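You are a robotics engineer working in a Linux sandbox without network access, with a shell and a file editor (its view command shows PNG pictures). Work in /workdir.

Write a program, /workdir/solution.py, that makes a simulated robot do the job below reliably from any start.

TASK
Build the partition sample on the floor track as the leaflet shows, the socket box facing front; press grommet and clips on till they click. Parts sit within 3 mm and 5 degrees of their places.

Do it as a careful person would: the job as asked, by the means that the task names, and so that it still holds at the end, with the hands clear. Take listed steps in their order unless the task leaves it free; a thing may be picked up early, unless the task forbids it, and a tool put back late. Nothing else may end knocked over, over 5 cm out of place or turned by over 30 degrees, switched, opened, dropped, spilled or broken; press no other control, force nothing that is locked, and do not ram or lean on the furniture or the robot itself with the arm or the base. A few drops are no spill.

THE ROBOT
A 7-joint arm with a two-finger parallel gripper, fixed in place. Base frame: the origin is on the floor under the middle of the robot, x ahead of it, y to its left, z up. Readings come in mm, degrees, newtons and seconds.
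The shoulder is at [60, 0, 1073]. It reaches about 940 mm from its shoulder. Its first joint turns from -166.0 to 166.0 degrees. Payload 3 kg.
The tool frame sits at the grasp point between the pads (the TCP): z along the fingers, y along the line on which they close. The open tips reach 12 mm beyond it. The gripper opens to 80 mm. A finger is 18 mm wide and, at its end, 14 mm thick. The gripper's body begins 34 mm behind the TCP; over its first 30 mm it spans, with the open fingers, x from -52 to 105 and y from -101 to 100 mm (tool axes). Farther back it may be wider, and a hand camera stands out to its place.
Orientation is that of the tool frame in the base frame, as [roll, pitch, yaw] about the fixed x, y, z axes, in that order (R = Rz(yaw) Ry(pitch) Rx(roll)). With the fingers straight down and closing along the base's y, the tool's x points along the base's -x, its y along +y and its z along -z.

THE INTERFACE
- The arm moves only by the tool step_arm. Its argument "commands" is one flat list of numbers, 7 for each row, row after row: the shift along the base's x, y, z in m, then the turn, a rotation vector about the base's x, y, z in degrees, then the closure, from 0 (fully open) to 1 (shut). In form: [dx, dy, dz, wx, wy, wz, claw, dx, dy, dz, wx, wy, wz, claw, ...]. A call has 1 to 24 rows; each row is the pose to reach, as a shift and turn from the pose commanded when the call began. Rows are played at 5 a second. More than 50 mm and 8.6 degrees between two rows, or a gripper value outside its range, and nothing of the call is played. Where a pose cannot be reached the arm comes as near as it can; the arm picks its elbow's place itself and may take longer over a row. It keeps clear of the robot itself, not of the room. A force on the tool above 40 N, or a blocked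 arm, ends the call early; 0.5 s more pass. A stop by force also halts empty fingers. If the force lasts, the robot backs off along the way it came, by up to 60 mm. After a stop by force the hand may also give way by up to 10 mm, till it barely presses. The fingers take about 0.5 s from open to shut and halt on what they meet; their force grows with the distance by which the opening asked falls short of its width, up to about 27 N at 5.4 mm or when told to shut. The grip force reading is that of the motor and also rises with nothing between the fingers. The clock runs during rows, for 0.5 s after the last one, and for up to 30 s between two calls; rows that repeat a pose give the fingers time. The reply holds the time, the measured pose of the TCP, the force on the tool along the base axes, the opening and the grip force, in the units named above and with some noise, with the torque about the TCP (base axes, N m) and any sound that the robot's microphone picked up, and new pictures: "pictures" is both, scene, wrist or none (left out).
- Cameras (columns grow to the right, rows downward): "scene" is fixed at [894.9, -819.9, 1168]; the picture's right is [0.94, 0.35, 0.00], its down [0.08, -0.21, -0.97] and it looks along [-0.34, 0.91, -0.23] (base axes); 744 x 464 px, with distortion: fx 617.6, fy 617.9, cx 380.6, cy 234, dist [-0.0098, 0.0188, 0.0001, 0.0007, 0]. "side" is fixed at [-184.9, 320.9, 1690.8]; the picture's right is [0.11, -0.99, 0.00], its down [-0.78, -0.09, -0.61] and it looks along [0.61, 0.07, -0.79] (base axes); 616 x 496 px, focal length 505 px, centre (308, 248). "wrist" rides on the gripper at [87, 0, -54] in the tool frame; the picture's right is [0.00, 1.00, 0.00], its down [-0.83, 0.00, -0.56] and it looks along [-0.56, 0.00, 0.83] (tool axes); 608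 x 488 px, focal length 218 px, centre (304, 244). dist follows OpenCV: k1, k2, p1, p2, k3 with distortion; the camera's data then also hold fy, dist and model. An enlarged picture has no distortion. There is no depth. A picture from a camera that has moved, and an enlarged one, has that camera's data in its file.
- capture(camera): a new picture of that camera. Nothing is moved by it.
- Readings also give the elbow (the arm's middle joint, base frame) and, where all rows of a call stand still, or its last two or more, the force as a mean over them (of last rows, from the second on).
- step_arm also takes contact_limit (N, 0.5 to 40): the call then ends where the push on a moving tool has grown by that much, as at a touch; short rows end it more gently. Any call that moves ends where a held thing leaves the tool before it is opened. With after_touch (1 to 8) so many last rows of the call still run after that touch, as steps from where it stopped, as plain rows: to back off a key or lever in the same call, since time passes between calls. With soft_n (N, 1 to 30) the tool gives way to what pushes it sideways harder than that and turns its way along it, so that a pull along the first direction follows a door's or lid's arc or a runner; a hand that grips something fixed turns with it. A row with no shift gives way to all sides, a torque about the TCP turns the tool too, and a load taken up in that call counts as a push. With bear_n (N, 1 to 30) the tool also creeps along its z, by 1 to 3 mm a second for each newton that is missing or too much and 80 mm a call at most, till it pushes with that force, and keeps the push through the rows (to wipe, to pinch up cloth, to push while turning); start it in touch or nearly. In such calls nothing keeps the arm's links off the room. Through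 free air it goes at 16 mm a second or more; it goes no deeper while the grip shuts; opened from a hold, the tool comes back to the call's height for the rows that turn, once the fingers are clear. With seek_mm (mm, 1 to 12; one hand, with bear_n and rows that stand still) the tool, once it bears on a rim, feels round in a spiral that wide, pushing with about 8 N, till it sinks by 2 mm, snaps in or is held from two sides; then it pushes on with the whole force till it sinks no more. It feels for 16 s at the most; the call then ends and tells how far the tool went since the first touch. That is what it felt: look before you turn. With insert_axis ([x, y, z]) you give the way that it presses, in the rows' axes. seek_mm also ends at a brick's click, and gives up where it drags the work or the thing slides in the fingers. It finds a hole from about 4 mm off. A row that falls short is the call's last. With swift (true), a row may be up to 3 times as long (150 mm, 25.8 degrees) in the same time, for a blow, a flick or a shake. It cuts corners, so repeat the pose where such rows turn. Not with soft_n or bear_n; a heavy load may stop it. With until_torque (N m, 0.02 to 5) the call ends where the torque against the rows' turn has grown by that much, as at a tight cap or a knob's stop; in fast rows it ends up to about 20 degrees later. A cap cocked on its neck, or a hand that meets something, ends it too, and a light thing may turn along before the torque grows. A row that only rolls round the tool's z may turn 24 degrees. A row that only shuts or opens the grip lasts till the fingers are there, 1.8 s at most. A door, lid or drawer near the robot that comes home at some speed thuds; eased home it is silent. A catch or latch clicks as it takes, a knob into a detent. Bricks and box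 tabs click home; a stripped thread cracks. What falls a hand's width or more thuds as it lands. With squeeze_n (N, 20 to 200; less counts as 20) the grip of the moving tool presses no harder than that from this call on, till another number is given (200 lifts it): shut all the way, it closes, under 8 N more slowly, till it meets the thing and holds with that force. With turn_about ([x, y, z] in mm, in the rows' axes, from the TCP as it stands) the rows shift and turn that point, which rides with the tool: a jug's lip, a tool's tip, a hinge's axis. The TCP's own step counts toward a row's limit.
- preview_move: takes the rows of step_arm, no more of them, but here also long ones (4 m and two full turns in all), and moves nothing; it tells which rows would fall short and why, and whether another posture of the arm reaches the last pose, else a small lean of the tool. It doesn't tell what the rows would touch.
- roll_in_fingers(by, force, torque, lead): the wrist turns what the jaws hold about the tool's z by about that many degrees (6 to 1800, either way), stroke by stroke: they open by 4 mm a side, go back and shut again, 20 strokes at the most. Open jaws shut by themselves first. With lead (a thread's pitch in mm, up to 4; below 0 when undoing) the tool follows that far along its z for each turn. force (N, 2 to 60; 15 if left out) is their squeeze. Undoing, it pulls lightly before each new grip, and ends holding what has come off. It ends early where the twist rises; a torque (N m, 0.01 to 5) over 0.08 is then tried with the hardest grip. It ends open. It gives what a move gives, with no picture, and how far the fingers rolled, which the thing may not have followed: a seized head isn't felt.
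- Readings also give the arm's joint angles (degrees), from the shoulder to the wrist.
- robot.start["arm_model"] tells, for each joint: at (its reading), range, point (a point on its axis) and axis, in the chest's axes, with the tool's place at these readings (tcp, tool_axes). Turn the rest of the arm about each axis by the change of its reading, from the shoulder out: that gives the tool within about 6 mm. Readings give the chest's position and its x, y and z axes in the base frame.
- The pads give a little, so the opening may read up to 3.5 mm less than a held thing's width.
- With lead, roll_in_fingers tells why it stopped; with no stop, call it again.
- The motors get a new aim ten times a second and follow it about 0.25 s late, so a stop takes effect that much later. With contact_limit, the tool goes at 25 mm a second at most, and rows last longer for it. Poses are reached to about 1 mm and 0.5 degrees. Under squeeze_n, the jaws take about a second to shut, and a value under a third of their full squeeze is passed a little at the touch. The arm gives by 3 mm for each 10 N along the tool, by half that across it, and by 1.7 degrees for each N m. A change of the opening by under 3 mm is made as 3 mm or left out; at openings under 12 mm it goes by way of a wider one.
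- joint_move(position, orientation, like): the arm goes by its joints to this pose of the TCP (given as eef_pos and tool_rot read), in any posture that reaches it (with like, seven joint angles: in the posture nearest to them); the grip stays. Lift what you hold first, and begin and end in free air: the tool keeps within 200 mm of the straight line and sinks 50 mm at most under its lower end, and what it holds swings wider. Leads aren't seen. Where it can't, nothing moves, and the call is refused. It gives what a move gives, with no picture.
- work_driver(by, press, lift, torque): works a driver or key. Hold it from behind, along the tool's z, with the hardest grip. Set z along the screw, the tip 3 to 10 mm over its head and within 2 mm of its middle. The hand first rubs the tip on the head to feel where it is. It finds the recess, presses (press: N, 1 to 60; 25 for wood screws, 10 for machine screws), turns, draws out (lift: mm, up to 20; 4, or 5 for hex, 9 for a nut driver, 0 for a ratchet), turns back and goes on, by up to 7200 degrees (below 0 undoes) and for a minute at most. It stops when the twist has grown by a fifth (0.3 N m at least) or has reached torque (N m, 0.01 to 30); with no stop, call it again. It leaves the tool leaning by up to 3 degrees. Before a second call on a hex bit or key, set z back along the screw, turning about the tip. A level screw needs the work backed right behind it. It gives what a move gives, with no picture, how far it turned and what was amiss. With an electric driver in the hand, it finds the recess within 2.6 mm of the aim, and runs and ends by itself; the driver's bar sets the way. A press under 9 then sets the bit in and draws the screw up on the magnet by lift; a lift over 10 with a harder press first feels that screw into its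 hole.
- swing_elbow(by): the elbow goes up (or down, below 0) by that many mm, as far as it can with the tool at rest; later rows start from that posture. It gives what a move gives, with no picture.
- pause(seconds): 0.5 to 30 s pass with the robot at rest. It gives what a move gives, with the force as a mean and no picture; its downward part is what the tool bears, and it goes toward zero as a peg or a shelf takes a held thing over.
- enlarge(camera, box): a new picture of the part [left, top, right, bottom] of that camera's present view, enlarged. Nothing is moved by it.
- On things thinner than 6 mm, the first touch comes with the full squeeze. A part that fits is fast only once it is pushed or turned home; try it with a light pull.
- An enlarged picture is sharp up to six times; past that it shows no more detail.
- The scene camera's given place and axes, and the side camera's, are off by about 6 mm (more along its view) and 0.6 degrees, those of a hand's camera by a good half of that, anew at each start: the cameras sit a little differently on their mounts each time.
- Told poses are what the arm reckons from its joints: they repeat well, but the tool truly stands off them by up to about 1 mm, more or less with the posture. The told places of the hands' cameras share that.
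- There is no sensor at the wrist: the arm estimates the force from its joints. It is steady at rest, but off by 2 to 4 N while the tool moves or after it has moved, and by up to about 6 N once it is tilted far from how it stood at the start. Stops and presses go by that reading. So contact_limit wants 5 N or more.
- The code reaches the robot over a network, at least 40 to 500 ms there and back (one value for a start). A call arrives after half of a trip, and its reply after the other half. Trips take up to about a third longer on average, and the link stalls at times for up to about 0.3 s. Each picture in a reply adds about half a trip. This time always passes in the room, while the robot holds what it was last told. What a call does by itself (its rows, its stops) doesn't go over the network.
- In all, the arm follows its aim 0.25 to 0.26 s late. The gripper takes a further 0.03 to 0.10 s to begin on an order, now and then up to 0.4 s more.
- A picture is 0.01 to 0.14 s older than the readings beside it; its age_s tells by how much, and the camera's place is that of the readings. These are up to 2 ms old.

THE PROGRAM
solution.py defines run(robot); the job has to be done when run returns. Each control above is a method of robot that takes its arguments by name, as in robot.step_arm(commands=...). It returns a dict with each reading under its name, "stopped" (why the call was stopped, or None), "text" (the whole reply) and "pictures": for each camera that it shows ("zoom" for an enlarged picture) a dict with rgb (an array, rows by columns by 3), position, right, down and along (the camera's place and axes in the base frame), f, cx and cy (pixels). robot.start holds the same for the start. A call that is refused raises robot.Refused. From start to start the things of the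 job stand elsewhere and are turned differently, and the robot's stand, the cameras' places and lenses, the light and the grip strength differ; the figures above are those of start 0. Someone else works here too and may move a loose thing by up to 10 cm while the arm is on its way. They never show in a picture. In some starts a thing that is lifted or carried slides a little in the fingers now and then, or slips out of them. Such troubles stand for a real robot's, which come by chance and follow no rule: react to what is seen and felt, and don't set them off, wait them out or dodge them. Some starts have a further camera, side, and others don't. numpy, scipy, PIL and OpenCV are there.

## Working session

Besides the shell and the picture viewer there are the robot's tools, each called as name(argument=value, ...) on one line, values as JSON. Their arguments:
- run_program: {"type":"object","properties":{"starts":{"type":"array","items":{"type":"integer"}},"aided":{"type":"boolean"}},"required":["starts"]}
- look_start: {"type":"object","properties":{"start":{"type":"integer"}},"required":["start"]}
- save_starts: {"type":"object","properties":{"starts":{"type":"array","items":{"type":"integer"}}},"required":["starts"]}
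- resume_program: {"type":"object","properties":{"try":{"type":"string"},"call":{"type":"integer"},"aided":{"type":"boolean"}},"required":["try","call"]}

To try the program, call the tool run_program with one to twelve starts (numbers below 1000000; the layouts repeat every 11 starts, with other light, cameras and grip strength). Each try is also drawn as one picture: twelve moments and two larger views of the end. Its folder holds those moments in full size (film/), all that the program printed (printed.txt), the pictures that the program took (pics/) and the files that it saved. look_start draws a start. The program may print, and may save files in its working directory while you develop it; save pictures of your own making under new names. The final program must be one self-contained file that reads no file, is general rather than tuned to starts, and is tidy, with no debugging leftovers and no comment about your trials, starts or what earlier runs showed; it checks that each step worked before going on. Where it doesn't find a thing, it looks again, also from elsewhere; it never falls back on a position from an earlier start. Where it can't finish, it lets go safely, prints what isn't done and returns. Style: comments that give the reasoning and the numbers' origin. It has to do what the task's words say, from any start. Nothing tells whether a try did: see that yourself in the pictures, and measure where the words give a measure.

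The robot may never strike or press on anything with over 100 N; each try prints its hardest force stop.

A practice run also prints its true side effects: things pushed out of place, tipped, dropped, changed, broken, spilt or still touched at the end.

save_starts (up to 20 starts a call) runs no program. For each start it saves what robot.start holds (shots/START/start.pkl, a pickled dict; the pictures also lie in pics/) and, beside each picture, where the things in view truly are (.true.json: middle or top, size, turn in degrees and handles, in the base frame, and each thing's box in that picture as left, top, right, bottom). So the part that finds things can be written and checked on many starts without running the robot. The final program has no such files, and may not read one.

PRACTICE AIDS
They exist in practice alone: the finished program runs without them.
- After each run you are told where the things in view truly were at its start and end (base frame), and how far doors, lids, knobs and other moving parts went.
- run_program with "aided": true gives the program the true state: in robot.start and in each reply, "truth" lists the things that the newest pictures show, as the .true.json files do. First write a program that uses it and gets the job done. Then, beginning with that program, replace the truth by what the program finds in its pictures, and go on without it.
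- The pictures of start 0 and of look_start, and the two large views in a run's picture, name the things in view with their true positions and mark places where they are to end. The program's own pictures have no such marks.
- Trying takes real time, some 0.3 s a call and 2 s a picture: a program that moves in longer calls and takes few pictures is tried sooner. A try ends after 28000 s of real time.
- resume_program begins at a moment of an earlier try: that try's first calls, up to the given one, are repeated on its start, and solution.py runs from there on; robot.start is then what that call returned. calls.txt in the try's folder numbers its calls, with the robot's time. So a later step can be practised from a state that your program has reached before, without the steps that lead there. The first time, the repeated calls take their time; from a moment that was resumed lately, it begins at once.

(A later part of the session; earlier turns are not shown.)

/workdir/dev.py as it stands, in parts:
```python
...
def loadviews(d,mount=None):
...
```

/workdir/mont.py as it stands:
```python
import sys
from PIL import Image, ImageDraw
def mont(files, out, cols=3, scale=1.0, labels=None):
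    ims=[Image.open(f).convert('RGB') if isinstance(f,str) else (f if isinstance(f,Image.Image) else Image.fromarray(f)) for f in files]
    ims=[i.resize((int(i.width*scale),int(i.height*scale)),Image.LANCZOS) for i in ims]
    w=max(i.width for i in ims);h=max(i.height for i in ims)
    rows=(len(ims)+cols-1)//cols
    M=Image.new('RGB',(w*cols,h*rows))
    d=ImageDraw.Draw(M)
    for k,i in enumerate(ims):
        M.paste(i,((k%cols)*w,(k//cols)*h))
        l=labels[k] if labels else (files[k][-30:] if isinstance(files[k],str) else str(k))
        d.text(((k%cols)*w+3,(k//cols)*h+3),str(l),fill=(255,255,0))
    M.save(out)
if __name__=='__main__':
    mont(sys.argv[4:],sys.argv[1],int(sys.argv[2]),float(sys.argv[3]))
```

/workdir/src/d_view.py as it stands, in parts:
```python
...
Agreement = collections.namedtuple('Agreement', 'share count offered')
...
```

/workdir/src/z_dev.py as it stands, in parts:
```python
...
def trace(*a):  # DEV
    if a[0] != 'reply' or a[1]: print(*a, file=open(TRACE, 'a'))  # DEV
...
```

View /workdir/runs/011_start22/film.png

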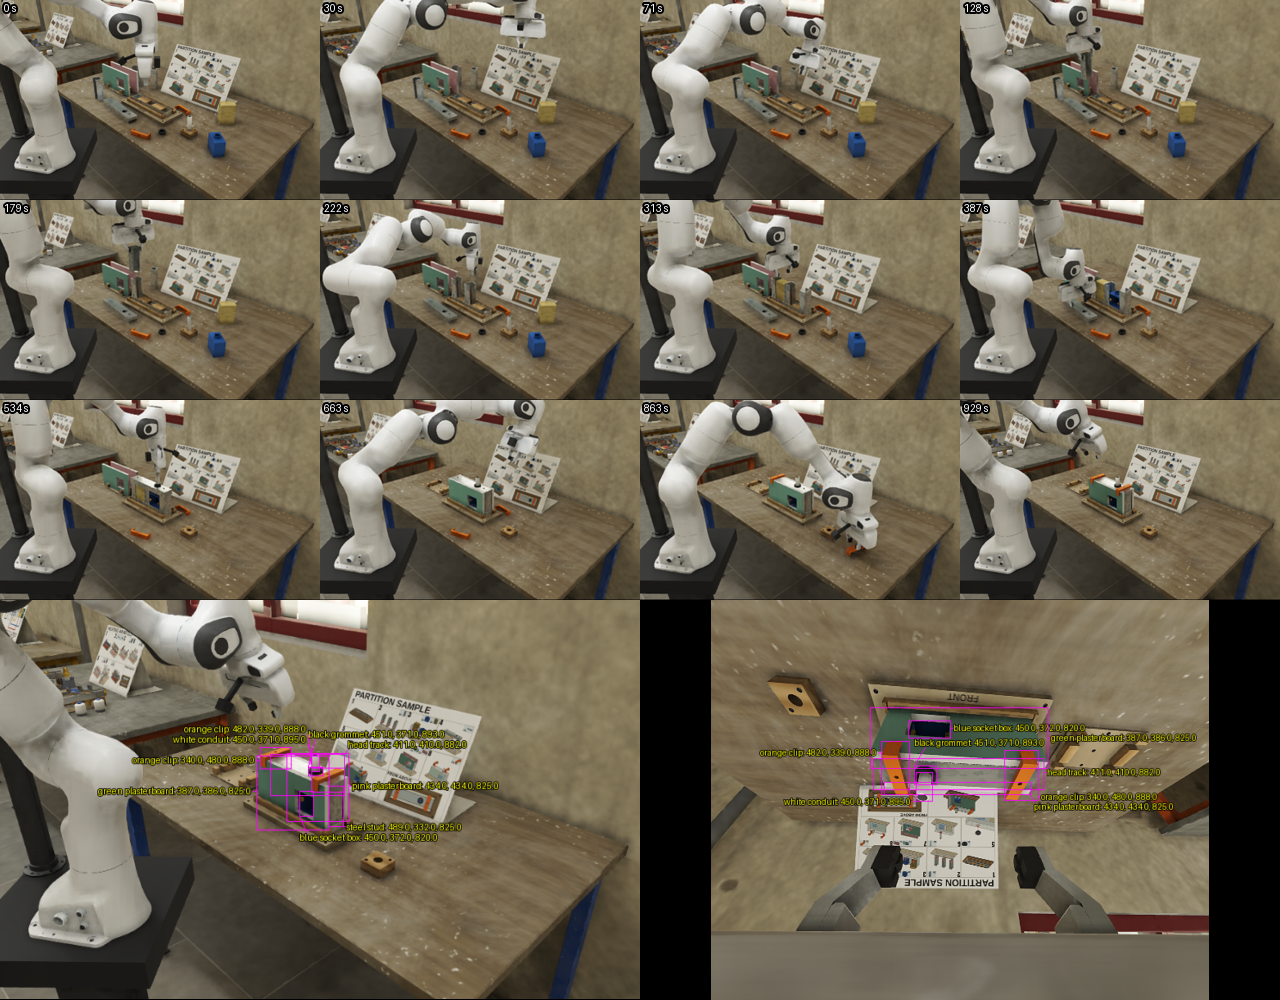

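```bash
cd /workdir; cat > log.sh <<'EOF'
#!/bin/bash
cat runs/$1*/trace.txt | grep -v "^travel\|^reply {'stopped': None" | sed 's/np.float64(\([0-9.]\{3,4\}\)[0-9]*)/\1/g; s/: the force on the tool changed by as much.*as far along as the tool got//; s/Agreement(share=\(0.[0-9][0-9]\)[0-9]*, count=\([0-9]*\), offered=\([0-9]*\))/A(\1 \2\/\3)/g; s/  */ /g' | cut -c1-${2:-170}
EOF
./log.sh 011 | grep -v "^hunt\|^base\|^reply" | head -230
```

```text
front [0.27, 0.04]
calibrated [409.94 409.8 757.45] -45.00891219303216 [ 1.15 2.25 -6.22 -0.34 -0.21 -0.31] A(0.81 7086/7086)
inspect green board 0.81 lead 2.9 []
found green board [185.84 645.34 814.55] -44.996714895339096 [0. 0. 1.]
inspect pink board 0.83 lead inf []
found pink board [231.14 690.74 814.76] -45.03114209115486 [0. 0. 1.]
inspect head track 0.85 lead 8.4 []
found head track [247.53 382.82 757.18] -50.825165841238295 [-0. -0. 1.]
inspect wool 0.69 lead inf []
found wool [784.68 282.26 791.69] -177.7552288186121 [-0. 0. 1.]
inspect box 0.66 lead 4.2 []
found box [699.36 50.43 780.18] 100.13529344628023 [ 0. -0. 1.]
inspect conduit 0.67 lead inf []
found conduit [597.12 172.72 792.24] 117.13922055511934 [-0. 0. 1.]
inspect stud 0.66 lead 5.3 []
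found stud [108.65 526.32 805.79] -143.17197568884882 [0. 0. 1.]
inspect stud 0.63 lead 2.9 []
found stud [417.6 689.96 806.18] 169.29404387178866 [0. 0. 1.]
inspect stud 0.61 lead 3.6 []
found stud [304.32 725.14 806.37] -120.16967169826896 [0. 0. 1.]
inspect clip 0.82 lead 22.1 []
found clip [579.57 381.75 750.39] -174.06888158170756 [-1. 0. -0.]
inspect clip 0.82 lead 16.9 []
found clip [380.2 161.01 750.72] -132.9303470780104 [-1. -0. 0.]
inspect grommet 0.76 lead inf []
found grommet [475.79 179. 747.85] 127.94591288842068 [-0. 0. 1.]
===== left stud
plan left stud cost 1.4 48 22.0 [ 0. 0. 119.99]
confirm stud [ 0.45 -0.35 -1.23 -0.05 -0.12 0.47] A(0.52 322/322) 0.55 14
confirm stud [-0.22 -0.03 -1.29 -0.04 0.23 0.18] A(0.71 322/322) 0.75 15
grip stud 48 47.9 30.4 [0. 1.5 0.4] off [-0.17 -0.21 0.25 0.28 0.39 -0.23]
hold stud [-0.32 0.09 -0.26 -0.16 -0.35 0.08] 0.77 322 slid [-0.32 -0.19 -0.36] 0.77 16 47.9
hold stud [-0.51 0.33 -0.05 0.07 0.13 0.37] 0.84 322 slid [-0.51 -0.05 0.13] 0.84 18 47.9
down left stud aim [0. 0.] height -0.2 None [0.3 0. 2.2] [ 0.18 0. -0.07] 47.9 0
 left stud [ 0.3 0.47 -0.4 0.09 0.08 0.03] A(0.83 275/323)
offset left stud [ 0.39 0.37 -0.4 ] 0.12292026421251169
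===== middle stud
plan middle stud cost 1.4 48 22.0 [ 0. 0. 119.99]
confirm stud [ 0.21 -0.33 -0.99 -0.11 -0.26 0.86] A(0.74 321/321) 0.76 20
confirm stud [ 0.13 0.23 -0.43 0.07 0.06 -0.76] A(0.80 322/322) 0.84 21
grip stud 48 47.9 30.3 [-0.3 0.1 -0.3] off [-0.15 -0.1 -0.43 0.13 0.18 0.23]
hold stud [ 0.32 -0.16 0.19 -0.21 -0.17 -0.09] 0.77 322 slid [ 0.32 0.19 -0.17] 0.77 22 47.9
hold stud [-0.21 0.66 0.39 -0.02 -0.11 0.14] 0.86 322 slid [-0.23 0.39 -0.1 ] 0.86 24 47.9
down middle stud aim [0. 0.] height -0.0 None [ 0.2 -1. 2.5] [ 0.32 -0.02 -0.13] 47.9 0
 middle stud [-0.57 -0.22 -0.48 -0.04 0.11 -0.05] A(0.78 279/322)
offset middle stud [-0.45 -0.18 -0.48] 0.12586368744561038
===== right stud
plan right stud cost 1.4 48 22.0 [ 0. 0. 119.99]
confirm stud [ 0.31 0. -1.91 -0.07 0.15 1.55] A(0.76 322/322) 0.78 26
confirm stud [ 0.16 -0.09 -0.4 -0. -0.05 -0.05] A(0.86 322/322) 0.90 27
grip stud 48 47.9 30.2 [0.8 0. 0. ] off [ 0.58 0.17 0.37 -0.05 -0.12 -0.2 ]
hold stud [-0.82 -0.54 -0.55 0.16 0.24 0.2 ] 0.83 322 slid [-0.84 -0.55 0.26] 0.83 28 47.9
hold stud [-0.19 -0.23 0.15 -0.08 0.08 0.06] 0.83 322 slid [-0.19 0.15 0.08] 0.83 30 47.9
down right stud aim [0. 0.] height -0.2 None [ 0.8 -0.5 3.7] [-0.07 0. -0.12] 47.9 0
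 right stud [-0.24 -0.32 -0.49 0.02 0.12 -0.11] A(0.75 279/322)
offset right stud [-0.1 -0.34 -0.49] 0.16656648402282745
===== wool
plan wool cost 1.3 46 22.0 [ 0. 0. 94.99]
confirm wool [-1.14 -0.38 -0.14 -0.21 0.72 0.18] A(0.85 135/135) 0.87 32
confirm wool [ 0.16 0.3 -0.17 0.21 -0.94 -0.3 ] A(0.82 135/135) 0.85 33
grip wool 46 46.1 30.5 [0.3 0.9 0. ] off [-0.4 0.58 -0.04 -0.31 -0.21 -0.18]
hold wool [-0.43 -0.43 -0.29 0.19 0.41 0.04] 0.87 124 slid [-0.51 -0.31 0.49] 0.87 34 46.1
 left stud [ 0.26 0.32 -0.46 0.11 0.06 0.37] A(0.75 130/382)
 middle stud [-0.23 -0.47 -0.32 -0.22 -0.28 -0.17] A(0.75 274/316)
hold wool [-0.22 0.81 -0.22 -0.15 -0.02 -0.01] 0.80 122 slid [ 2.44 -2.93 -1.07] 0.59 36 46.1
 left stud [ 0.38 0.36 -0.55 0.12 0.09 0.52] A(0.75 132/698)
 middle stud [-0.16 -0.37 -0.15 -0.1 -0.27 -0.18] A(0.73 424/445)
down wool aim [-0.09 0. ] height -0.9 None [ 0.5 -0.1 1.5] [ 0.07 -0.09 0. ] 46.1 0
 wool [ 0.82 0.02 -0.46 -0.05 0.5 -0.22] A(0.78 51/135)
offset wool [ 1.29 0.07 -0.46] 0.5509550003875837
===== socket box
plan socket box cost 2.5 47.0 12.0 [ 0. 0. 73.97]
confirm box [ 0.51 -0.15 0.36 -0.12 -0.25 0.24] A(0.72 246/246) 0.75 38
confirm box [ 0.22 0.01 0.39 0.09 -0.39 -0.36] A(0.65 246/246) 0.71 39
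grip box 47.0 46.4 22.7 [ 1. 0. -1.4] off [-0.43 -0.2 -0.29 0.17 -0.05 0.03]
hold box [-0.41 0.15 -0.98 -0.11 0.76 -0.08] 0.72 223 slid [-0.41 -0.98 0.76] 0.72 40 46.4
 middle stud [-1.05 -1.77 0.26 -0.57 -0.13 -1.01] A(0.69 208/296)
 right stud [ 0.05 -0.59 -0.56 -0.15 0.11 0.18] A(0.73 135/383)
hold box [-0.46 -0.35 0.21 -0.38 0.22 -0.64] 0.69 223 slid [-0.46 0.21 0.22] 0.69 42 46.4
 middle stud [ 0.29 -0.42 -0.11 -0.01 -0.64 -0.73] A(0.70 413/518)
 right stud [-0.05 -0.59 -0.46 -0.15 0.06 0.28] A(0.72 137/699)
down socket box aim [-0.64 0. ] height 0.1 None [-0.5 2.9 3.4] [0.2 0.12 0. ] 46.4 0
 socket box [-0.87 -0.02 -0.64 0.14 0.32 -0.52] A(0.72 184/246)
offset socket box [-0.64 -0.12 -0.64] 0.6216592640674038
===== head track
plan head track cost 2.0 52.8 22.0 [ 0. -0. 15.99]
confirm head track [-0.05 -0.11 0.73 0.11 -0.18 0.01] A(0.93 258/258) 0.94 44
confirm head track [ 0.21 0.16 -0.08 0.11 0.2 0.01] A(0.98 206/206) 0.99 45
grip head track 52.8 53.2 30.7 [-0.6 0.4 -0.9] off [-0.03 0.01 0.43 -0.38 0.23 -0.21]
hold head track [ 0.78 0.23 -0.3 0.5 -0.26 0.14] 0.90 142 slid [ 0.78 -0.3 -0.26] 0.90 46 53.2
 left stud [ 0.19 0.57 -0.24 0.1 -0.11 0.57] A(0.60 30/237)
 middle stud [ 0.15 -0.71 -0.07 -0.42 -0.46 -0.36] A(0.75 197/372)
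 right stud [ 0.02 -0.48 -0.36 0.02 -0.03 0.1 ] A(0.71 166/247)
hold head track [-0.36 0.32 -0.09 -0.3 0.07 -0.02] 0.90 140 slid [-0.36 -0.09 0.07] 0.90 48 53.2
 left stud [ 0.17 0.66 -0.2 0.18 -0.15 0.63] A(0.62 30/509)
 middle stud [ 0.25 -0.98 -0.05 -0.45 -0.44 -0.33] A(0.75 197/694)
 right stud [-0.1 -0.48 -0.41 -0.04 -0.03 0.08] A(0.71 171/358)
down head track aim [0. 0.28] height 0.8 None [-1.3 -0.9 3.4] [ 0.09 -0.03 0.25] 53.2 0
 head track [ 0.11 0.98 1.37 0.11 -0.05 -0.07] A(0.97 232/232)
offset head track [0.09 0.95 1.37] 0.14060775890982805
===== grommet
plan grommet cost 5.2 35 7.0 [-0. -1.78 21.58]
confirm grommet [-0.11 -0.08 -0.13 0.4 -0.13 -0. ] A(0.78 261/261) 0.79 50
confirm grommet [-0.06 -0.12 0.13 -0.27 0.14 0. ] A(0.86 259/259) 0.87 51
grip grommet 35 33.8 22.2 [-0.1 -0.4 -1.1] off [-0.17 0.16 -0.51 -0.03 -0.05 -0.45]
hold grommet [ 0.24 0.18 0.5 0.14 -0.06 0.07] 0.83 198 slid [ 0.17 0.56 -0.13] 0.83 52 33.8
 head track [-1.32 0.08 1.43 -0.11 -0.01 -0.07] A(0.86 229/229)
hold grommet [-0.53 -0.61 0. 0.08 0.03 -0.06] 0.78 197 slid [-0.44 -0.08 0.14] 0.78 54 33.8
 head track [-1.28 0.46 1.3 0.07 0.09 0.09] A(0.85 318/343)
down grommet aim [-1.24 0.51] height 1.8 None [1.1 0.5 3.4] [ 0.13 0.14 -0.09] 33.8 0
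 grommet [-0.33 0.69 1.27 -0.1 0.19 -0.42] A(0.82 260/260)
press grommet over home 2.58 [-0.2 1.1 -0.1] None 0
press grommet over home 2.28 [-1.1 0.6 3.7] None 0
press grommet over home 2.18 [-2. 1.1 7.7] None 0
press grommet over home 2.28 [-2.4 -1. 12.1] None 0
press grommet over home 2.28 [-4.3 -1.1 16.4] None 0
press grommet over home 2.18 [-5.4 -1.5 20.1] None 0
press grommet over home 1.28 [-4.2 -2.8 20.3] None 1
 grommet [-0.88 0.93 0.14 -0.02 0.01 -0. ] A(0.85 206/261)
offset grommet [-0.88 0.94 0.14] 0.02520584510353571
===== conduit
plan conduit cost 1.6 20 22.0 [ 0. 0. 80.]
confirm conduit [ 0.07 0.87 0.07 0.78 -0.06 -0. ] A(0.85 168/213) 0.87 58
confirm conduit [0.13 0.13 0.14 0.21 0.02 0.01] A(0.87 168/214) 0.91 59
grip conduit 20 19.9 37.8 [ 0.4 1.4 -0.1] off [-0.43 -0.03 -0.16 0.23 -0.01 0.05]
hold conduit [ 0.99 0.02 -0.48 -0.27 -1.24 -0. ] 0.84 174 slid [ 1.62 -0.92 -1.55] 0.83 60 19.9
 grommet [-0.54 0.93 0.1 0.03 0.02 0. ] A(0.88 206/255)
hold conduit [-1.23 0.07 0.38 -0.14 0.16 -0.01] 0.75 173 slid [-2.93 1.31 1.08] 0.77 62 19.9
 grommet [-0.61 0.98 -0.03 0.33 0.02 0. ] A(0.82 364/512)
down conduit aim [-0.6 0.89] height 0.4 None [ 1.1 -0.3 3.1] [0.29 0.05 0.18] 19.9 1
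 conduit [ 0.07 2.25 -0.3 0.57 -0.49 0. ] A(0.82 124/213)
offset conduit [-0.31 1.8 -0.31] 0.750513119766547
===== green board
plan green board cost 2.7 12.5 9.5 [ 0. -0. 136.5]
confirm green board [-0.37 -0.1 0.77 0.04 -0.25 0.01] A(0.95 124/124) 0.53 64
confirm green board [-0.2 0.21 0.54 0.01 0.17 -0.01] A(0.97 114/114) 0.56 65
grip green board 12.5 12.2 37.8 [ 1.4 -0.3 -1. ] off [-0.71 -0.04 -0.45 0.04 0.12 0.1 ]
hold green board [ 0. 0.44 0.29 -0.05 -0.3 -0.03] 0.96 62 slid [-9.01 0.72 -0.13] 0.96 66 12.2
hold green board [-0. 0.1 0.35 -0.01 -0.01 -0.02] 0.77 61 slid [9. 0.34 0.06] 0.77 68 12.2
down green board aim [0. 0.] height 13.0 None [ 0.2 0.5 -3.4] [0.15 0.24 0.05] 12.2 1
 green board [-0.16 0.01 0.05 -0.01 -0.49 0.01] A(0.90 127/127)
offset green board [-0.73 0.03 0.05] 0.4875461078360149
===== pink board
plan pink board cost 2.7 12.5 9.5 [ 0. -0. 136.5]
confirm pink board [ 0.08 -0.14 0.65 0.06 -0.28 0.01] A(0.96 124/124) 0.46 70
confirm pink board [-0.23 0.05 0.45 0.02 0.19 0.01] A(0.97 114/114) 0.48 71
grip pink board 12.5 12.2 37.1 [ 1.1 -0.4 -2.3] off [ 0.53 0.44 -0.76 -0.31 -0.1 -0. ]
hold pink board [-0. 0.46 0.37 -0.05 -0.17 0.01] 0.98 62 slid [7.5 0.78 0.06] 0.98 72 12.2
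hold pink board [-0. 0.01 0.32 -0. -0.01 0.02] 0.92 60 slid [-9. 0.33 -0.03] 0.92 74 12.2
down pink board aim [0. 0.] height 13.2 None [ 1.6 -1.6 -2. ] [ 0.25 0.03 -0.08] 12.2 1
 pink board [-0.37 0.24 0.59 -0.25 0.38 0.06] A(0.82 125/125)
offset pink board [0.08 0.53 0.59] 0.4612451100592602
===== left clip
detour left clip 1 cost 13.2 4.2 12.0 [-15.12 -42.5 11.56]
confirm clip [-0.04 0.18 -0.2 -0.29 0.28 -0.52] A(0.83 234/234) 0.86 76
confirm clip [-0.61 0.09 -0.19 -0.33 0.36 0.14] A(0.91 232/232) 0.62 77
grip clip 4.2 3.2 38.5 [-0.8 1.3 -0.3] off [-0.31 -0.21 0.42 0.26 -0.15 -0.11]
hold clip [-0.42 -0.45 -0.07 -0.36 0.36 -0.03] 0.92 191 slid [-0.42 -0.02 0.5 ] 0.92 78 3.2
hold clip [-0.33 -0.26 0.05 0.01 0.19 0.25] 0.91 186 slid [-0.33 0.05 0.19] 0.91 79 3.2
set down [ 0.01 0.26 0.14 0.18 -0.05 0.12] None [ 3. 1.5 -0.1]
lies [-3.14 1.41 -0.42 -0. -0. 1.69]
confirm clip [ 0.11 -0.05 0.01 -0.15 -0.23 0.01] A(0.87 196/196) 0.92 81
plan left clip cost 3.0 22.0 12.0 [ 0. 0. 31.]
confirm clip [ 0.35 -0.83 0.02 0.05 -0.15 0.09] A(0.93 164/164) 0.94 82
confirm clip [-0.01 0.05 0.06 0.35 0.25 -0. ] A(0.92 163/163) 0.77 83
grip clip 22.0 21.4 22.6 [ 1. 0.5 -1.7] off [ 0.24 -0.18 -0.07 -0.18 -0.35 0.09]
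hold clip [-0.4 -0.32 -0.12 0.21 0.13 -0.03] 0.92 128 slid [-0.4 -0.12 0.13] 0.92 84 21.4
 head track [-0.94 0.42 0.92 -0.15 0.11 0.14] A(0.79 131/324)
hold clip [ 0.32 0.54 0.34 0.01 0.08 -0.02] 0.94 127 slid [0.28 0.38 0.06] 0.94 86 21.4
 head track [ 0.27 0.01 1.11 -0.09 0.53 0.6 ] A(0.84 213/480)
down left clip aim [ 0.52 -1. ] height 3.0 None [ 1.8 -0.5 -1.3] [ 0.12 0.06 -0.09] 21.4 1
 left clip [ 0.86 -0.14 1.31 -0.45 -0. -0.28] A(0.92 163/163)
press left clip over home 2.41 [-0.4 0.2 0.2] None 1
press left clip over home 2.31 [-1.1 -0.8 4. ] None 1
press left clip over home 2.31 [-1.5 -1.7 8.1] None 1
press left clip over home 2.41 [-1.5 -2.9 12.3] None 1
press left clip over home 1.31 [-1.7 -3.3 14.1] None 2
 left clip [-0.12 -0.28 -0.29 -0.02 -0.24 -0.13] A(0.91 160/208)
offset left clip [-0.19 -0.27 -0.29] 0.2767601064889491
===== right clip
detour right clip 1 cost 13.7 4.2 12.0 [-15.12 42.5 11.56]
confirm clip [ 0.01 -0.17 0.14 0.3 0.41 0.55] A(0.86 224/224) 0.88 90
confirm clip [-0.15 0.05 -0.57 0.38 0.15 -0.26] A(0.90 210/210) 0.78 91
grip clip 4.2 3.2 38.1 [ 3.4 1. -1.4] off [-0.31 -0.84 0.17 -0.19 -0.06 0.07]
hold clip [0.47 0.1 0.16 0.21 0.52 0.03] 0.91 180 slid [0.28 0.41 0.71] 0.91 92 3.2
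hold clip [-0.98 -0.86 -0.63 0.22 -0.46 0.15] 0.91 181 slid [-1.09 -0.53 -0.46] 0.91 93 3.2
set down [ 0.01 -0.34 0.84 -0.26 -0.26 0.39] None [ 1.9 1.9 -0.1]
lies [-4.55 0.17 -0.63 0. -0. -1.27]
confirm clip [ 0.17 0.2 0.18 0.49 -0.42 0.01] A(0.87 184/184) 0.92 95
plan right clip cost 3.7 22.0 12.0 [ 0. 20.41 31. ]
confirm clip [ 0.23 -0.41 0.1 -0.19 0.14 0.05] A(0.90 165/165) 0.90 96
confirm clip [-0.16 -0.62 0.09 -0.21 0.3 0.03] A(0.91 163/163) 0.86 97
grip clip 22.0 21.4 22.5 [-0.4 0.9 -1.8] off [-0.05 -0.43 -0.29 0.28 -0.29 0.02]
hold clip [-0.12 -0.11 -0.05 0.28 0.06 -0.46] 0.93 111 slid [-0.12 -0.05 0.06] 0.93 98 21.4
 head track [ 0.56 -0.82 1.37 1.41 -0.11 -0.01] A(0.88 104/261)
hold clip [-0.4 0.18 0.05 0.08 0.06 0.14] 0.93 111 slid [-0.4 0.05 0.06] 0.93 100 21.4
 head track [ 0.76 -0.18 1.2 1.71 0.07 0.32] A(0.86 167/448)
down right clip aim [ 0.79 -0.4 ] height 3.9 None [ 1.3 1. -1.4] [ 0.01 0.02 -0.07] 21.4 2
 right clip [ 0.77 0.51 1.36 -0.11 0.01 0.19] A(0.90 163/163)
press right clip over home 2.53 [ 0.2 0.8 -3. ] None 2
press right clip over home 2.33 [-0.2 0.3 0.7] None 2
press right clip over home 2.53 [-1.1 -0.6 4.9] None 2
press right clip over home 2.43 [-0.9 -1.9 9.2] None 2
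press right clip over home 2.33 [-2. -1.9 13. ] None 2
press right clip over home 1.63 [ 1. -0.1 -1.7] stopped in row 1: the force on the tool passed its limit at 40 N (the readings are from after the stop); the commanded pos
 right clip [ 1.63 1.05 -0.23 -0.03 0.19 0.27] A(0.90 160/208)
offset right clip [ 1.68 1.05 -0.23] 0.33456985794055377
cpu 116.995024124
```

run_program(starts=[23,24,25,26,27])

```text
start 23: the program ran to its end; ended at 1064 s after 557 calls; force stops 0; side effects: ps clip0 is still touched; picture: runs/012_start23/film.png
truly, at the start (base frame, mm): steel stud middle [178.0, 718.0, 805.0], turned 51.0 degrees; steel stud middle [-43.0, 335.0, 805.0], turned 140.0 degrees; steel stud middle [-165.0, 360.0, 805.0], turned 151.0 degrees; wool slab middle [496.0, 398.0, 793.0], turned 157.0 degrees; blue socket box middle [636.0, 641.0, 782.0], turned 130.0 degrees; head track middle [174.0, 387.0, 757.0], turned -7.0 degrees; white conduit middle [550.0, 495.0, 793.0], turned -90.0 degrees; green plasterboard middle [-75.0, 538.0, 815.0], turned 0.0 degrees; pink plasterboard middle [-75.0, 602.0, 815.0], turned 0.0 degrees; black grommet middle [484.0, 503.0, 748.0], turned -71.0 degrees; orange clip middle [431.0, 682.0, 751.0], turned -115.0 degrees; orange clip middle [366.0, 379.0, 751.0], turned 138.0 degrees
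truly, at the end (base frame, mm): steel stud middle [140.0, 530.0, 825.0], turned 0.0 degrees; steel stud middle [361.0, 530.0, 825.0], turned -180.0 degrees; steel stud middle [251.0, 530.0, 825.0], turned 0.0 degrees; wool slab middle [196.0, 530.0, 831.0], turned 0.0 degrees; blue socket box middle [306.0, 530.0, 820.0], turned -1.0 degrees; head track middle [250.0, 530.0, 882.0], turned 0.0 degrees; white conduit middle [306.0, 531.0, 895.0], turned 67.0 degrees; green plasterboard middle [250.0, 496.0, 825.0], turned 0.0 degrees; pink plasterboard middle [250.0, 563.0, 825.0], turned 0.0 degrees; black grommet middle [306.0, 530.0, 893.0], turned -73.0 degrees; orange clip middle [222.0, 424.0, 1056.0], turned -109.0 degrees; orange clip middle [-93.0, 384.0, 751.0], turned 60.0 degrees
left clip: the fingers met something at the clip
left clip: the fingers met something at the clip
left clip: the fingers met something at the clip
left clip: the clip is not where it was
left clip: the arm stopped on its way: out of reach
left clip: the clip met something as it was set down
left clip: the left clip has slid too far in the fingers
left clip: the left clip has slid too far in the fingers
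not done: ['left clip', 'right clip']

start 24: the program ran to its end; ended at 445 s after 265 calls; force stops 0; side effects: ps box is still touched; picture: runs/012_start24/film.png
truly, at the start (base frame, mm): steel stud middle [696.0, -361.0, 805.0], turned -143.0 degrees; steel stud middle [659.0, -46.0, 805.0], turned -177.0 degrees; steel stud middle [938.0, -216.0, 805.0], turned -103.0 degrees; wool slab middle [436.0, -560.0, 793.0], turned 157.0 degrees; blue socket box middle [484.0, -656.0, 782.0], turned 90.0 degrees; head track middle [468.0, -193.0, 757.0], turned 29.0 degrees; white conduit middle [315.0, -527.0, 793.0], turned 135.0 degrees; green plasterboard middle [787.0, -115.0, 815.0], turned -135.0 degrees; pink plasterboard middle [832.0, -161.0, 815.0], turned -135.0 degrees; black grommet middle [388.0, -620.0, 748.0], turned 155.0 degrees; orange clip middle [215.0, -467.0, 751.0], turned 138.0 degrees; orange clip middle [255.0, -623.0, 751.0], turned -85.0 degrees
truly, at the end (base frame, mm): steel stud middle [551.0, -339.0, 825.0], turned -134.0 degrees; steel stud middle [630.0, -261.0, 825.0], turned -135.0 degrees; steel stud middle [472.0, -418.0, 825.0], turned 45.0 degrees; wool slab middle [590.0, -300.0, 831.0], turned -135.0 degrees; blue socket box middle [464.0, -278.0, 1043.0], turned 145.0 degrees; head track middle [468.0, -193.0, 757.0], turned 29.0 degrees; white conduit middle [315.0, -527.0, 793.0], turned 135.0 degrees; green plasterboard middle [787.0, -115.0, 815.0], turned -135.0 degrees; pink plasterboard middle [832.0, -161.0, 815.0], turned -135.0 degrees; black grommet middle [388.0, -620.0, 748.0], turned 155.0 degrees; orange clip middle [215.0, -467.0, 751.0], turned 138.0 degrees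; orange clip middle [255.0, -623.0, 751.0], turned -85.0 degrees
socket box: the socket box does not go in
socket box: the socket box has slid too far in the fingers
socket box: the socket box has slid too far in the fingers
socket box: the socket box has slid too far in the fingers
socket box: the socket box has slid too far in the fingers
socket box: the socket box has slid too far in the fingers
socket box: the socket box has slid too far in the fingers
socket box: the socket box has slid too far in the fingers
not done: ['socket box', 'head track', 'grommet', 'conduit', 'green board', 'pink board', 'left clip', 'right clip']

start 25: the program ran to its end; ended at 1178 s after 486 calls; force stops 0; side effects: none; picture: runs/012_start25/film.png
truly, at the start (base frame, mm): steel stud middle [-12.0, 651.0, 805.0], turned -159.0 degrees; steel stud middle [134.0, 697.0, 805.0], turned 126.0 degrees; steel stud middle [293.0, 820.0, 805.0], turned 70.0 degrees; wool slab middle [679.0, 451.0, 793.0], turned -129.0 degrees; blue socket box middle [764.0, 410.0, 782.0], turned 126.0 degrees; head track middle [270.0, 340.0, 757.0], turned -41.0 degrees; white conduit middle [598.0, 244.0, 793.0], turned -135.0 degrees; green plasterboard middle [186.0, 716.0, 815.0], turned -45.0 degrees; pink plasterboard middle [231.0, 762.0, 815.0], turned -45.0 degrees; black grommet middle [381.0, 354.0, 748.0], turned 91.0 degrees; orange clip middle [566.0, 356.0, 751.0], turned -25.0 degrees; orange clip middle [468.0, 289.0, 751.0], turned -101.0 degrees
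truly, at the end (base frame, mm): steel stud middle [-12.0, 651.0, 805.0], turned -159.0 degrees; steel stud middle [134.0, 697.0, 805.0], turned 126.0 degrees; steel stud middle [293.0, 820.0, 805.0], turned 70.0 degrees; wool slab middle [679.0, 451.0, 793.0], turned -129.0 degrees; blue socket box middle [764.0, 410.0, 782.0], turned 126.0 degrees; head track middle [270.0, 340.0, 757.0], turned -41.0 degrees; white conduit middle [598.0, 244.0, 793.0], turned -135.0 degrees; green plasterboard middle [186.0, 716.0, 815.0], turned -45.0 degrees; pink plasterboard middle [231.0, 762.0, 815.0], turned -45.0 degrees; black grommet middle [381.0, 354.0, 748.0], turned 91.0 degrees; orange clip middle [566.0, 356.0, 751.0], turned -25.0 degrees; orange clip middle [468.0, 289.0, 751.0], turned -101.0 degrees
left stud: the stud was not found
left stud: the stud was not found
left stud: the stud was not found
left stud: the green board was not found
left stud: the stud was not found
left stud: the green board was not found
left stud: the conduit was not found
left stud: the stud was not found
not done: ['left stud', 'middle stud', 'right stud', 'wool', 'socket box', 'head track', 'grommet', 'conduit', 'green board', 'pink board', 'left clip', 'right clip']

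start 26: the program ran to its end; ended at 1065 s after 572 calls; force stops 0; side effects: ps clip1 is still touched; picture: runs/012_start26/film.png
truly, at the start (base frame, mm): steel stud middle [600.0, 575.0, 805.0], turned 28.0 degrees; steel stud middle [118.0, 674.0, 805.0], turned -134.0 degrees; steel stud middle [240.0, 649.0, 805.0], turned -128.0 degrees; wool slab middle [556.0, 701.0, 793.0], turned 70.0 degrees; blue socket box middle [767.0, 286.0, 782.0], turned -94.0 degrees; head track middle [344.0, 491.0, 757.0], turned -59.0 degrees; white conduit middle [668.0, 315.0, 793.0], turned -135.0 degrees; green plasterboard middle [257.0, 787.0, 815.0], turned -45.0 degrees; pink plasterboard middle [302.0, 832.0, 815.0], turned -45.0 degrees; black grommet middle [552.0, 244.0, 748.0], turned 158.0 degrees; orange clip middle [504.0, 322.0, 751.0], turned -90.0 degrees; orange clip middle [472.0, 231.0, 751.0], turned -133.0 degrees
truly, at the end (base frame, mm): steel stud middle [559.0, 473.0, 825.0], turned 135.0 degrees; steel stud middle [402.0, 631.0, 825.0], turned -45.0 degrees; steel stud middle [481.0, 552.0, 825.0], turned -44.0 degrees; wool slab middle [441.0, 591.0, 831.0], turned -45.0 degrees; blue socket box middle [520.0, 513.0, 820.0], turned -45.0 degrees; head track middle [480.0, 553.0, 882.0], turned -45.0 degrees; white conduit middle [520.0, 513.0, 895.0], turned -98.0 degrees; green plasterboard middle [458.0, 528.0, 825.0], turned -45.0 degrees; pink plasterboard middle [504.0, 576.0, 825.0], turned -45.0 degrees; black grommet middle [520.0, 513.0, 893.0], turned -104.0 degrees; orange clip middle [410.0, 624.0, 888.0], turned -45.0 degrees; orange clip middle [426.0, 479.0, 1063.0], turned -38.0 degrees
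right clip: the right clip has slid too far in the fingers
right clip: the right clip has slid too far in the fingers
right clip: the right clip has slid too far in the fingers
right clip: the right clip has slid too far in the fingers
right clip: the right clip has slid too far in the fingers
right clip: the right clip has slid too far in the fingers
right clip: the right clip has slid too far in the fingers
right clip: the right clip has slid too far in the fingers
not done: ['right clip']

start 27: the program ran to its end; ended at 1104 s after 623 calls; force stops 0; side effects: none; picture: runs/012_start27/film.png
truly, at the start (base frame, mm): steel stud middle [37.0, 671.0, 805.0], turned -46.0 degrees; steel stud middle [161.0, 581.0, 805.0], turned 130.0 degrees; steel stud middle [406.0, 714.0, 805.0], turned 47.0 degrees; wool slab middle [632.0, 119.0, 793.0], turned -66.0 degrees; blue socket box middle [800.0, 156.0, 782.0], turned 179.0 degrees; head track middle [307.0, 353.0, 757.0], turned 126.0 degrees; white conduit middle [668.0, 173.0, 793.0], turned -135.0 degrees; green plasterboard middle [257.0, 646.0, 815.0], turned -45.0 degrees; pink plasterboard middle [302.0, 691.0, 815.0], turned -45.0 degrees; black grommet middle [605.0, 221.0, 748.0], turned 1.0 degrees; orange clip middle [447.0, 163.0, 751.0], turned -138.0 degrees; orange clip middle [729.0, 35.0, 751.0], turned 140.0 degrees
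truly, at the end (base frame, mm): steel stud middle [403.0, 489.0, 825.0], turned -45.0 degrees; steel stud middle [481.0, 410.0, 825.0], turned -45.0 degrees; steel stud middle [560.0, 331.0, 825.0], turned 135.0 degrees; wool slab middle [442.0, 449.0, 831.0], turned 135.0 degrees; blue socket box middle [521.0, 371.0, 820.0], turned -45.0 degrees; head track middle [482.0, 410.0, 882.0], turned -45.0 degrees; white conduit middle [521.0, 371.0, 895.0], turned 112.0 degrees; green plasterboard middle [457.0, 387.0, 825.0], turned -45.0 degrees; pink plasterboard middle [505.0, 433.0, 825.0], turned -45.0 degrees; black grommet middle [521.0, 370.0, 893.0], turned -105.0 degrees; orange clip middle [411.0, 480.0, 888.0], turned -45.0 degrees; orange clip middle [552.0, 339.0, 888.0], turned -45.0 degrees
right clip: the clip is not where it was
not done: []
```

```bash
cd /workdir; ls runs | tail -7; ./log.sh 012_start25 | head -90
```

```text
010_start9
011_start22
012_start23
012_start24
012_start25
012_start26
012_start27
hunt floor track 0.67 [403.22 485.5 761.47] like 1.00
hunt floor track 0.35 [634.33 651.58 763.51] like 1.00
hunt floor track 0.35 [634.33 651.57 763.5 ] like 1.00
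hunt leaflet 0.83 [666.94 717.61 875.05] like 0.76
hunt leaflet 0.47 [801.32 73.92 871.19] like 0.16
front [0.13, 0.04]
calibrated [410.17 481.31 755.14] -44.52703681507831 [-4.63 -1.64 1.99 -0.03 -0.31 -0.41] A(0.68 7067/7067)
hunt green board 0.62 [184.54 715.03 812.05] like 0.54
hunt green board 0.39 [229.36 760.85 812.16] like 0.21
inspect green board 0.62 lead 2.4 []
found green board [184.54 715.03 812.05] -44.71192243013204 [-0. -0. 1.]
hunt pink board 0.65 [229.37 760.87 812.17] like 0.79
hunt pink board 0.18 [344.79 435.4 807.98] like 0.13
hunt pink board 0.12 [336.54 422.46 813.77] like 0.12
hunt pink board 0.12 [353.24 406.67 812.7 ] like 0.13
inspect pink board 0.65 lead inf []
found pink board [229.37 760.87 812.17] -44.72745575357964 [-0. 0. 1.]
hunt head track 0.66 [271.33 340.15 755.09] like 0.75
inspect head track 0.66 lead 4.2 []
found head track [271.33 340.15 755.09] -40.84593616923353 [-0. -0. 1.]
hunt wool 0.55 [680.07 454.47 789.3 ] like 0.81
hunt wool 0.32 [715.62 426.77 789.99] like 0.36
hunt wool 0.18 [651.28 492.98 789.89] like 0.32
hunt wool 0.16 [637.31 475.21 789.49] like 0.36
inspect wool 0.55 lead inf []
inspect wool 0.37 lead inf [14]
inspect wool 0.55 lead inf [14, 15]
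found wool [679.2 453.74 789.51] -128.82374973920386 [-0. 0. 1.]
hunt box 0.41 [765.57 416.01 779.94] like 0.55
hunt box 0.30 [749.54 431.73 777.99] like 0.82
hunt box 0.22 [756.79 393.77 778.91] like 0.84
hunt conduit 0.57 [599.33 246.9 792.83] like 0.65
hunt conduit 0.33 [-22.4 682.13 790.54] like 0.42
hunt conduit 0.33 [-39.23 649.85 790.44] like 0.68
hunt conduit 0.26 [595.7 226.53 787.76] like 0.19
hunt conduit 0.19 [-18.84 665.39 791.48] like 0.40
inspect conduit 0.57 lead inf []
inspect conduit 0.40 lead inf [16]
inspect conduit 0.52 lead inf [16, 17]
hunt conduit's holder 0.72 [599.31 246.67 750.03] like 1.00
found conduit [598.7 246.81 792.83] -44.49838662999713 [-0. -0. 1.]
hunt stud 0.48 [-12.06 648.22 805.13] like 0.68
hunt stud 0.46 [290.91 819.25 799.75] like 0.63
hunt stud 0.28 [-38.83 688.75 801.42] like 0.66
hunt stud 0.24 [-70.65 713.34 801.84] like 0.63
hunt stud 0.19 [387.62 361.87 804.1 ] like 0.45
hunt stud 0.19 [543.77 297.32 800.7 ] like 0.26
hunt stud 0.19 [458.35 316.17 801.88] like 0.30
hunt stud 0.18 [424.93 337.86 802.26] like 0.40
hunt stud 0.17 [517.34 316.94 801.23] like 0.26
inspect stud 0.48 lead 0.9 []
inspect stud 0.49 lead 0.5 [18]
reply {'out of reach, approached as far as the arm can': 'row 1'}
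inspect stud 0.50 lead 2.5 [18, 19]
found stud [-11.44 649.09 805.43] -161.1484609549245 [0. 0. 1.]
inspect stud 0.46 lead 3.5 []
inspect stud 0.44 lead 3.6 [20]
inspect stud 0.39 lead 3.4 [20, 21]
hunt clip 0.67 [566.08 358.73 748.65] like 0.37
hunt clip 0.65 [469.73 290.85 748.47] like 0.37
hunt clip 0.20 [605.29 299.89 748.87] like 0.24
inspect clip 0.67 lead 15.7 []
found clip [566.08 358.73 748.65] 19.42848760435168 [-1. 0. 0.]
inspect clip 0.65 lead 15.5 []
found clip [469.73 290.85 748.47] -169.18943088407303 [-1. -0. 0.]
hunt grommet 0.63 [382.12 354.99 745.15] like 0.68
hunt grommet 0.40 [193.99 426.96 745.09] like 0.41
hunt grommet 0.32 [255.7 916.18 744.92] like 0.28
hunt grommet 0.31 [370.99 272. 743.7 ] like 0.43
hunt grommet 0.24 [176.53 408.11 747.81] like 0.35
inspect grommet 0.63 lead inf []
found grommet [382.12 354.99 745.15] 17.98126408042095 [-0. 0. 1.]
review green board A(0.33 917/1074) 0.5289105119380418 [22, 23, 24, 25, 26, 27]
review pink board A(0.28 587/782) 0.5243635737720669 [22, 23, 24, 25, 26, 27]
review head track A(0.40 1421/1421) 0.45681222657097914 [22, 23, 24, 25, 26, 27]
review stud A(0.32 627/627) 0.30985533951576943 [22, 23, 24, 25, 26, 27]
review clip A(0.40 962/962) 0.42389032602686366 [22, 23, 24, 25, 26, 27]
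hunt box 0.57 [760.41 416.55 771.11] like 0.46
inspect box 0.57 lead 6.1 []
inspect box 0.59 lead 5.2 [28]
inspect box 0.68 lead 5.7 [28, 29]
found box [761.61 416.04 773.16] 70.94352018041951 [-1. -0. 0.]
review box A(0.39 194/247) 0.6095584564345256 [30, 31, 32, 33, 34, 35]
hunt stud 0.48 [293.77 823.93 804.49] like 0.73
hunt stud 0.45 [-11.1 651.57 801.74] like 0.71
hunt stud 0.32 [230.21 904.77 755.5 ] like 0.45
hunt stud 0.31 [310.27 326.49 763.76] like 0.28
hunt stud 0.31 [289.85 344.25 764.4 ] like 0.28
inspect stud 0.48 lead 3.6 []
inspect stud 0.69 lead 4.9 [36]
```

```bash
cd /workdir; ./log.sh 012_start24 | grep -v "^hunt" | awk '/^front|^calib|^found|^insp/ {print} /===== socket box/ {f=1} f' | head -100
```

```text
front [0.22, 0.03]
calibrated [ 551.03 -339.39 755.98] -135.04510363808268 [-0.5 -3.23 1.53 -0.06 0.04 -0.45] A(0.79 6996/6996)
inspect green board 0.80 lead 3.6 []
found green board [ 786.61 -115.45 813.27] -135.0589866212498 [0. 0. 1.]
inspect pink board 0.85 lead inf []
found pink board [ 831.8 -160.64 813.58] -135.03021381836948 [-0. 0. 1.]
inspect head track 0.81 lead 7.9 []
found head track [ 467.22 -192.67 755.79] 28.54800636689448 [-0. 0. 1.]
inspect wool 0.64 lead inf []
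found wool [ 435.26 -560.01 789.79] 156.2561076965979 [0. 0. 1.]
inspect box 0.56 lead 5.9 []
inspect box 0.75 lead 7.4 [14]
found box [ 483.05 -656.33 778.41] 89.62398192136304 [0. 0. 1.]
inspect conduit 0.65 lead inf []
found conduit [ 313.99 -526.58 790.94] -150.0435336488135 [-0. -0. 1.]
inspect stud 0.65 lead 8.8 []
found stud [ 696.04 -360.59 802.13] -142.43956335270937 [-0. -0. 1.]
inspect stud 0.62 lead 5.1 []
found stud [658.74 -46.23 802.74] -176.59151049588485 [-0. -0. 1.]
inspect stud 0.62 lead 3.6 []
found stud [ 937.7 -216.29 800.52] -100.85192800878745 [-0. -0. 1.]
inspect clip 0.78 lead 11.3 []
found clip [ 253.95 -623.28 748.57] 95.89373222551643 [-1. -0. -0.]
inspect clip 0.73 lead 10.2 []
found clip [ 214.61 -467.42 749.06] 84.274042242238 [-1. -0. 0.]
inspect grommet 0.66 lead inf []
found grommet [ 388.1 -620.16 745.66] -76.50839090330656 [-0. -0. 1.]
===== socket box
plan socket box cost 2.4 47.0 16.0 [ 0.06 -0. 70.72]
reply {'out of reach, approached as far as the arm can': 'row 1'}
confirm box [-0.23 0.1 0.07 -0.11 0.17 -0.03] A(0.68 246/246) 0.72 39
confirm box [-0.96 0.01 1.36 0.02 -0.35 0.21] A(0.61 248/248) 0.68 40
grip box 47.0 46.2 44.0 [-0.9 0.6 0.6] off [-0.3 0.28 0.19 -0.2 -0.3 0.29]
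hold box [ 1.46 -0.67 -1.19 -0.34 0.04 -0.07] 0.77 214 slid [ 1.97 -1.22 -0.67] 0.73 41 46.2
base [-0.03 0.04 0.03 -0.02 0. 0. ] A(0.81 251/585) [42]
 middle stud [ 0.49 0.13 -0.48 -0.11 -0.37 -0.01] A(0.73 128/383)
 right stud [-0.98 1.4 -0.64 0.62 0.46 0.32] A(0.79 257/310)
hold box [ 2.88 0.48 -0.96 -0.45 -1.43 -0.3 ] 0.61 214 slid [ 4.11 -1.32 -1.83] 0.62 43 45.9
base [ 0.03 -0.06 0.14 -0.03 0. 0. ] A(0.78 487/1175) [42, 43]
 middle stud [ 0.49 0.22 -0.45 -0.06 -0.33 -0.04] A(0.74 126/699)
 right stud [-0.67 0.66 -0.24 0.16 0.29 0.3 ] A(0.77 477/551)
reply {'stopped': "stopped in row 9"}
down socket box aim [-0.13 0. ] height 111.8 stopped in row 9 [-1.8 -0.3 3. ] [ 0. -0.09 -0.07] 45.9 0
hold box [ 0.75 -0.05 -0.2 -0.35 -0.32 -1.15] 0.63 216 slid [ 0.75 -0.2 -0.32] 0.63 44 45.9
base [ 0.1 -0.01 0.05 -0.02 0. 0.01] A(0.77 467/1175) [42, 44]
 middle stud [ 0.39 0.2 -0.42 -0.07 -0.33 -0.09] A(0.74 124/699)
 right stud [-0.36 0.57 -0.33 0.13 0.15 0.24] A(0.77 464/543)
reply {'stopped': "stopped in row 8"}
down socket box aim [-0.18 0. ] height 112.1 stopped in row 8 [-0.8 0.5 2.5] [ 0.09 0. -0.03] 45.9 0
hold box [ 0. 0.19 0.15 0.02 0.39 -0.44] 0.60 216 slid [0. 0.15 0.39] 0.60 45 45.9
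base [ 0.04 -0.01 0.09 -0.03 0. 0. ] A(0.80 479/1176) [42, 45]
 middle stud [ 0.39 0.24 -0.43 -0.03 -0.3 -0.11] A(0.74 124/699)
 right stud [-0.48 0.64 -0.31 0.14 0.18 0.25] A(0.78 466/545)
reply {'stopped': "stopped in row 8"}
down socket box aim [0.78 0. ] height 111.2 stopped in row 8 [-2.8 0.1 1. ] [ 0. -0.31 0. ] 45.9 0
hold box [ 0.57 0.16 -0.24 -0.37 -0.52 -0.99] 0.62 216 slid [ 0.78 -0.32 -0.75] 0.62 46 45.9
base [ 0.06 0.07 -0.03 -0.03 0. 0.01] A(0.80 481/1176) [42, 46]
 middle stud [ 0.3 0.21 -0.41 -0.04 -0.3 -0.13] A(0.74 122/699)
 right stud [-0.48 0.73 -0.38 0.2 0.22 0.22] A(0.79 463/546)
reply {'stopped': "stopped in row 8"}
down socket box aim [-1.11 0. ] height 112.2 stopped in row 8 [ 0.8 -0.3 0.8] [0.09 0.21 0.09] 45.9 0
hold box [-0.19 -0.1 -0.17 -0.15 -0.44 0.42] 0.60 217 slid [-0.19 -0.17 -0.44] 0.60 47 45.9
base [ 0.06 0.02 0.07 -0.03 0. 0. ] A(0.80 473/1176) [42, 47]
 middle stud [ 0.3 0.25 -0.41 -0.02 -0.27 -0.12] A(0.74 122/698)
 right stud [-0.4 0.64 -0.44 0.17 0.15 0.19] A(0.79 463/548)
reply {'stopped': "stopped in row 8"}
down socket box aim [-0.12 0.9 ] height 112.2 stopped in row 8 [-1.1 0.3 2.4] [ 0.1 -0.06 0.09] 45.9 0
hold box [-0.82 -0.15 0.29 0.33 -0.03 0.95] 0.61 217 slid [-0.82 0.29 -0.03] 0.61 48 45.9
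base [ 0.02 0.05 -0.03 -0.02 0. 0.01] A(0.79 472/1176) [42, 48]
 middle stud [ 0.26 0.28 -0.4 -0.02 -0.26 -0.12] A(0.74 124/698)
 right stud [-0.48 0.65 -0.54 0.22 0.24 0.21] A(0.80 462/546)
reply {'stopped': "stopped in row 9"}
down socket box aim [-0.2 -0.9] height 112.2 stopped in row 9 [-3.5 -0.6 1.4] [ 0.09 -0.19 -0.01] 45.9 0
hold box [ 0.28 -0.07 -0.22 -0.29 -0.12 -0.57] 0.59 217 slid [ 0.28 -0.22 -0.11] 0.60 49 45.9
base [ 0. 0.08 -0.03 -0.03 0. 0.01] A(0.81 484/1176) [42, 49]
 middle stud [ 0.26 0.26 -0.33 0.01 -0.24 -0.02] A(0.74 123/699)
 right stud [-0.53 0.69 -0.46 0.22 0.26 0.22] A(0.77 462/546)
reply {'stopped': "stopped in row 9"}
down socket box aim [1.62 0. ] height 111.9 stopped in row 9 [-1.3 0.2 1.8] [0.01 0.03 0.1 ] 45.9 0
hold box [ 0.7 0.23 -0.18 0.45 0.14 0.1 ] 0.61 218 slid [ 0.4 -0.07 0.75] 0.61 50 45.9
base [-0.02 -0.1 0.25 -0.03 0. 0.01] A(0.79 468/1176) [42, 50]
 middle stud [ 0.33 0.4 -0.32 0.08 -0.13 0.01] A(0.74 129/698)
 right stud [-0.73 0.68 -0.33 0.16 0.31 0.3 ] A(0.77 465/547)
reply {'stopped': "stopped in row 8"}
down socket box aim [-1.77 0. ] height 112.3 stopped in row 8 [-1.3 0.3 0.4] [-0.01 -0.11 0.14] 45.9 0
TROUBLE the socket box does not go in stopped in row 8
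===== socket box
TROUBLE the socket box has slid too far in the fingers None
===== socket box
TROUBLE the socket box has slid too far in the fingers None
===== socket box
TROUBLE the socket box has slid too far in the fingers None
===== socket box
TROUBLE the socket box has slid too far in the fingers None
===== socket box
TROUBLE the socket box has slid too far in the fingers None
===== socket box
TROUBLE the socket box has slid too far in the fingers None
===== socket box
TROUBLE the socket box has slid too far in the fingers None
```

```bash
cd /workdir; cat > t12.py <<'EOF'
from dev import *
V=loadviews('012_start24')
mont([V[i-1].rgb for i in (40,41,42,43,44,50)],'v/a.png',3,0.9,labels=[40,41,42,43,44,50])
EOF
python3 t12.py; grep -n "" runs/012_start24/calls.txt | sed -n 205,222p | cut -c1-200
```

```text
205:205 379.7 s step_arm
206:206 380.8 s pause
207:207 380.9 s enlarge
208:208 382.1 s step_arm
209:209 383.0 s step_arm
210:210 383.8 s step_arm
211:211 386.1 s step_arm
212:212 387.1 s step_arm
213:213 388.2 s pause
214:214 388.4 s enlarge
215:215 389.5 s step_arm
216:216 390.3 s step_arm
217:217 391.1 s step_arm
218:218 393.4 s step_arm
219:219 394.4 s step_arm
220:220 395.5 s pause
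221:221 395.6 s enlarge
222:222 396.7 s step_arm
```

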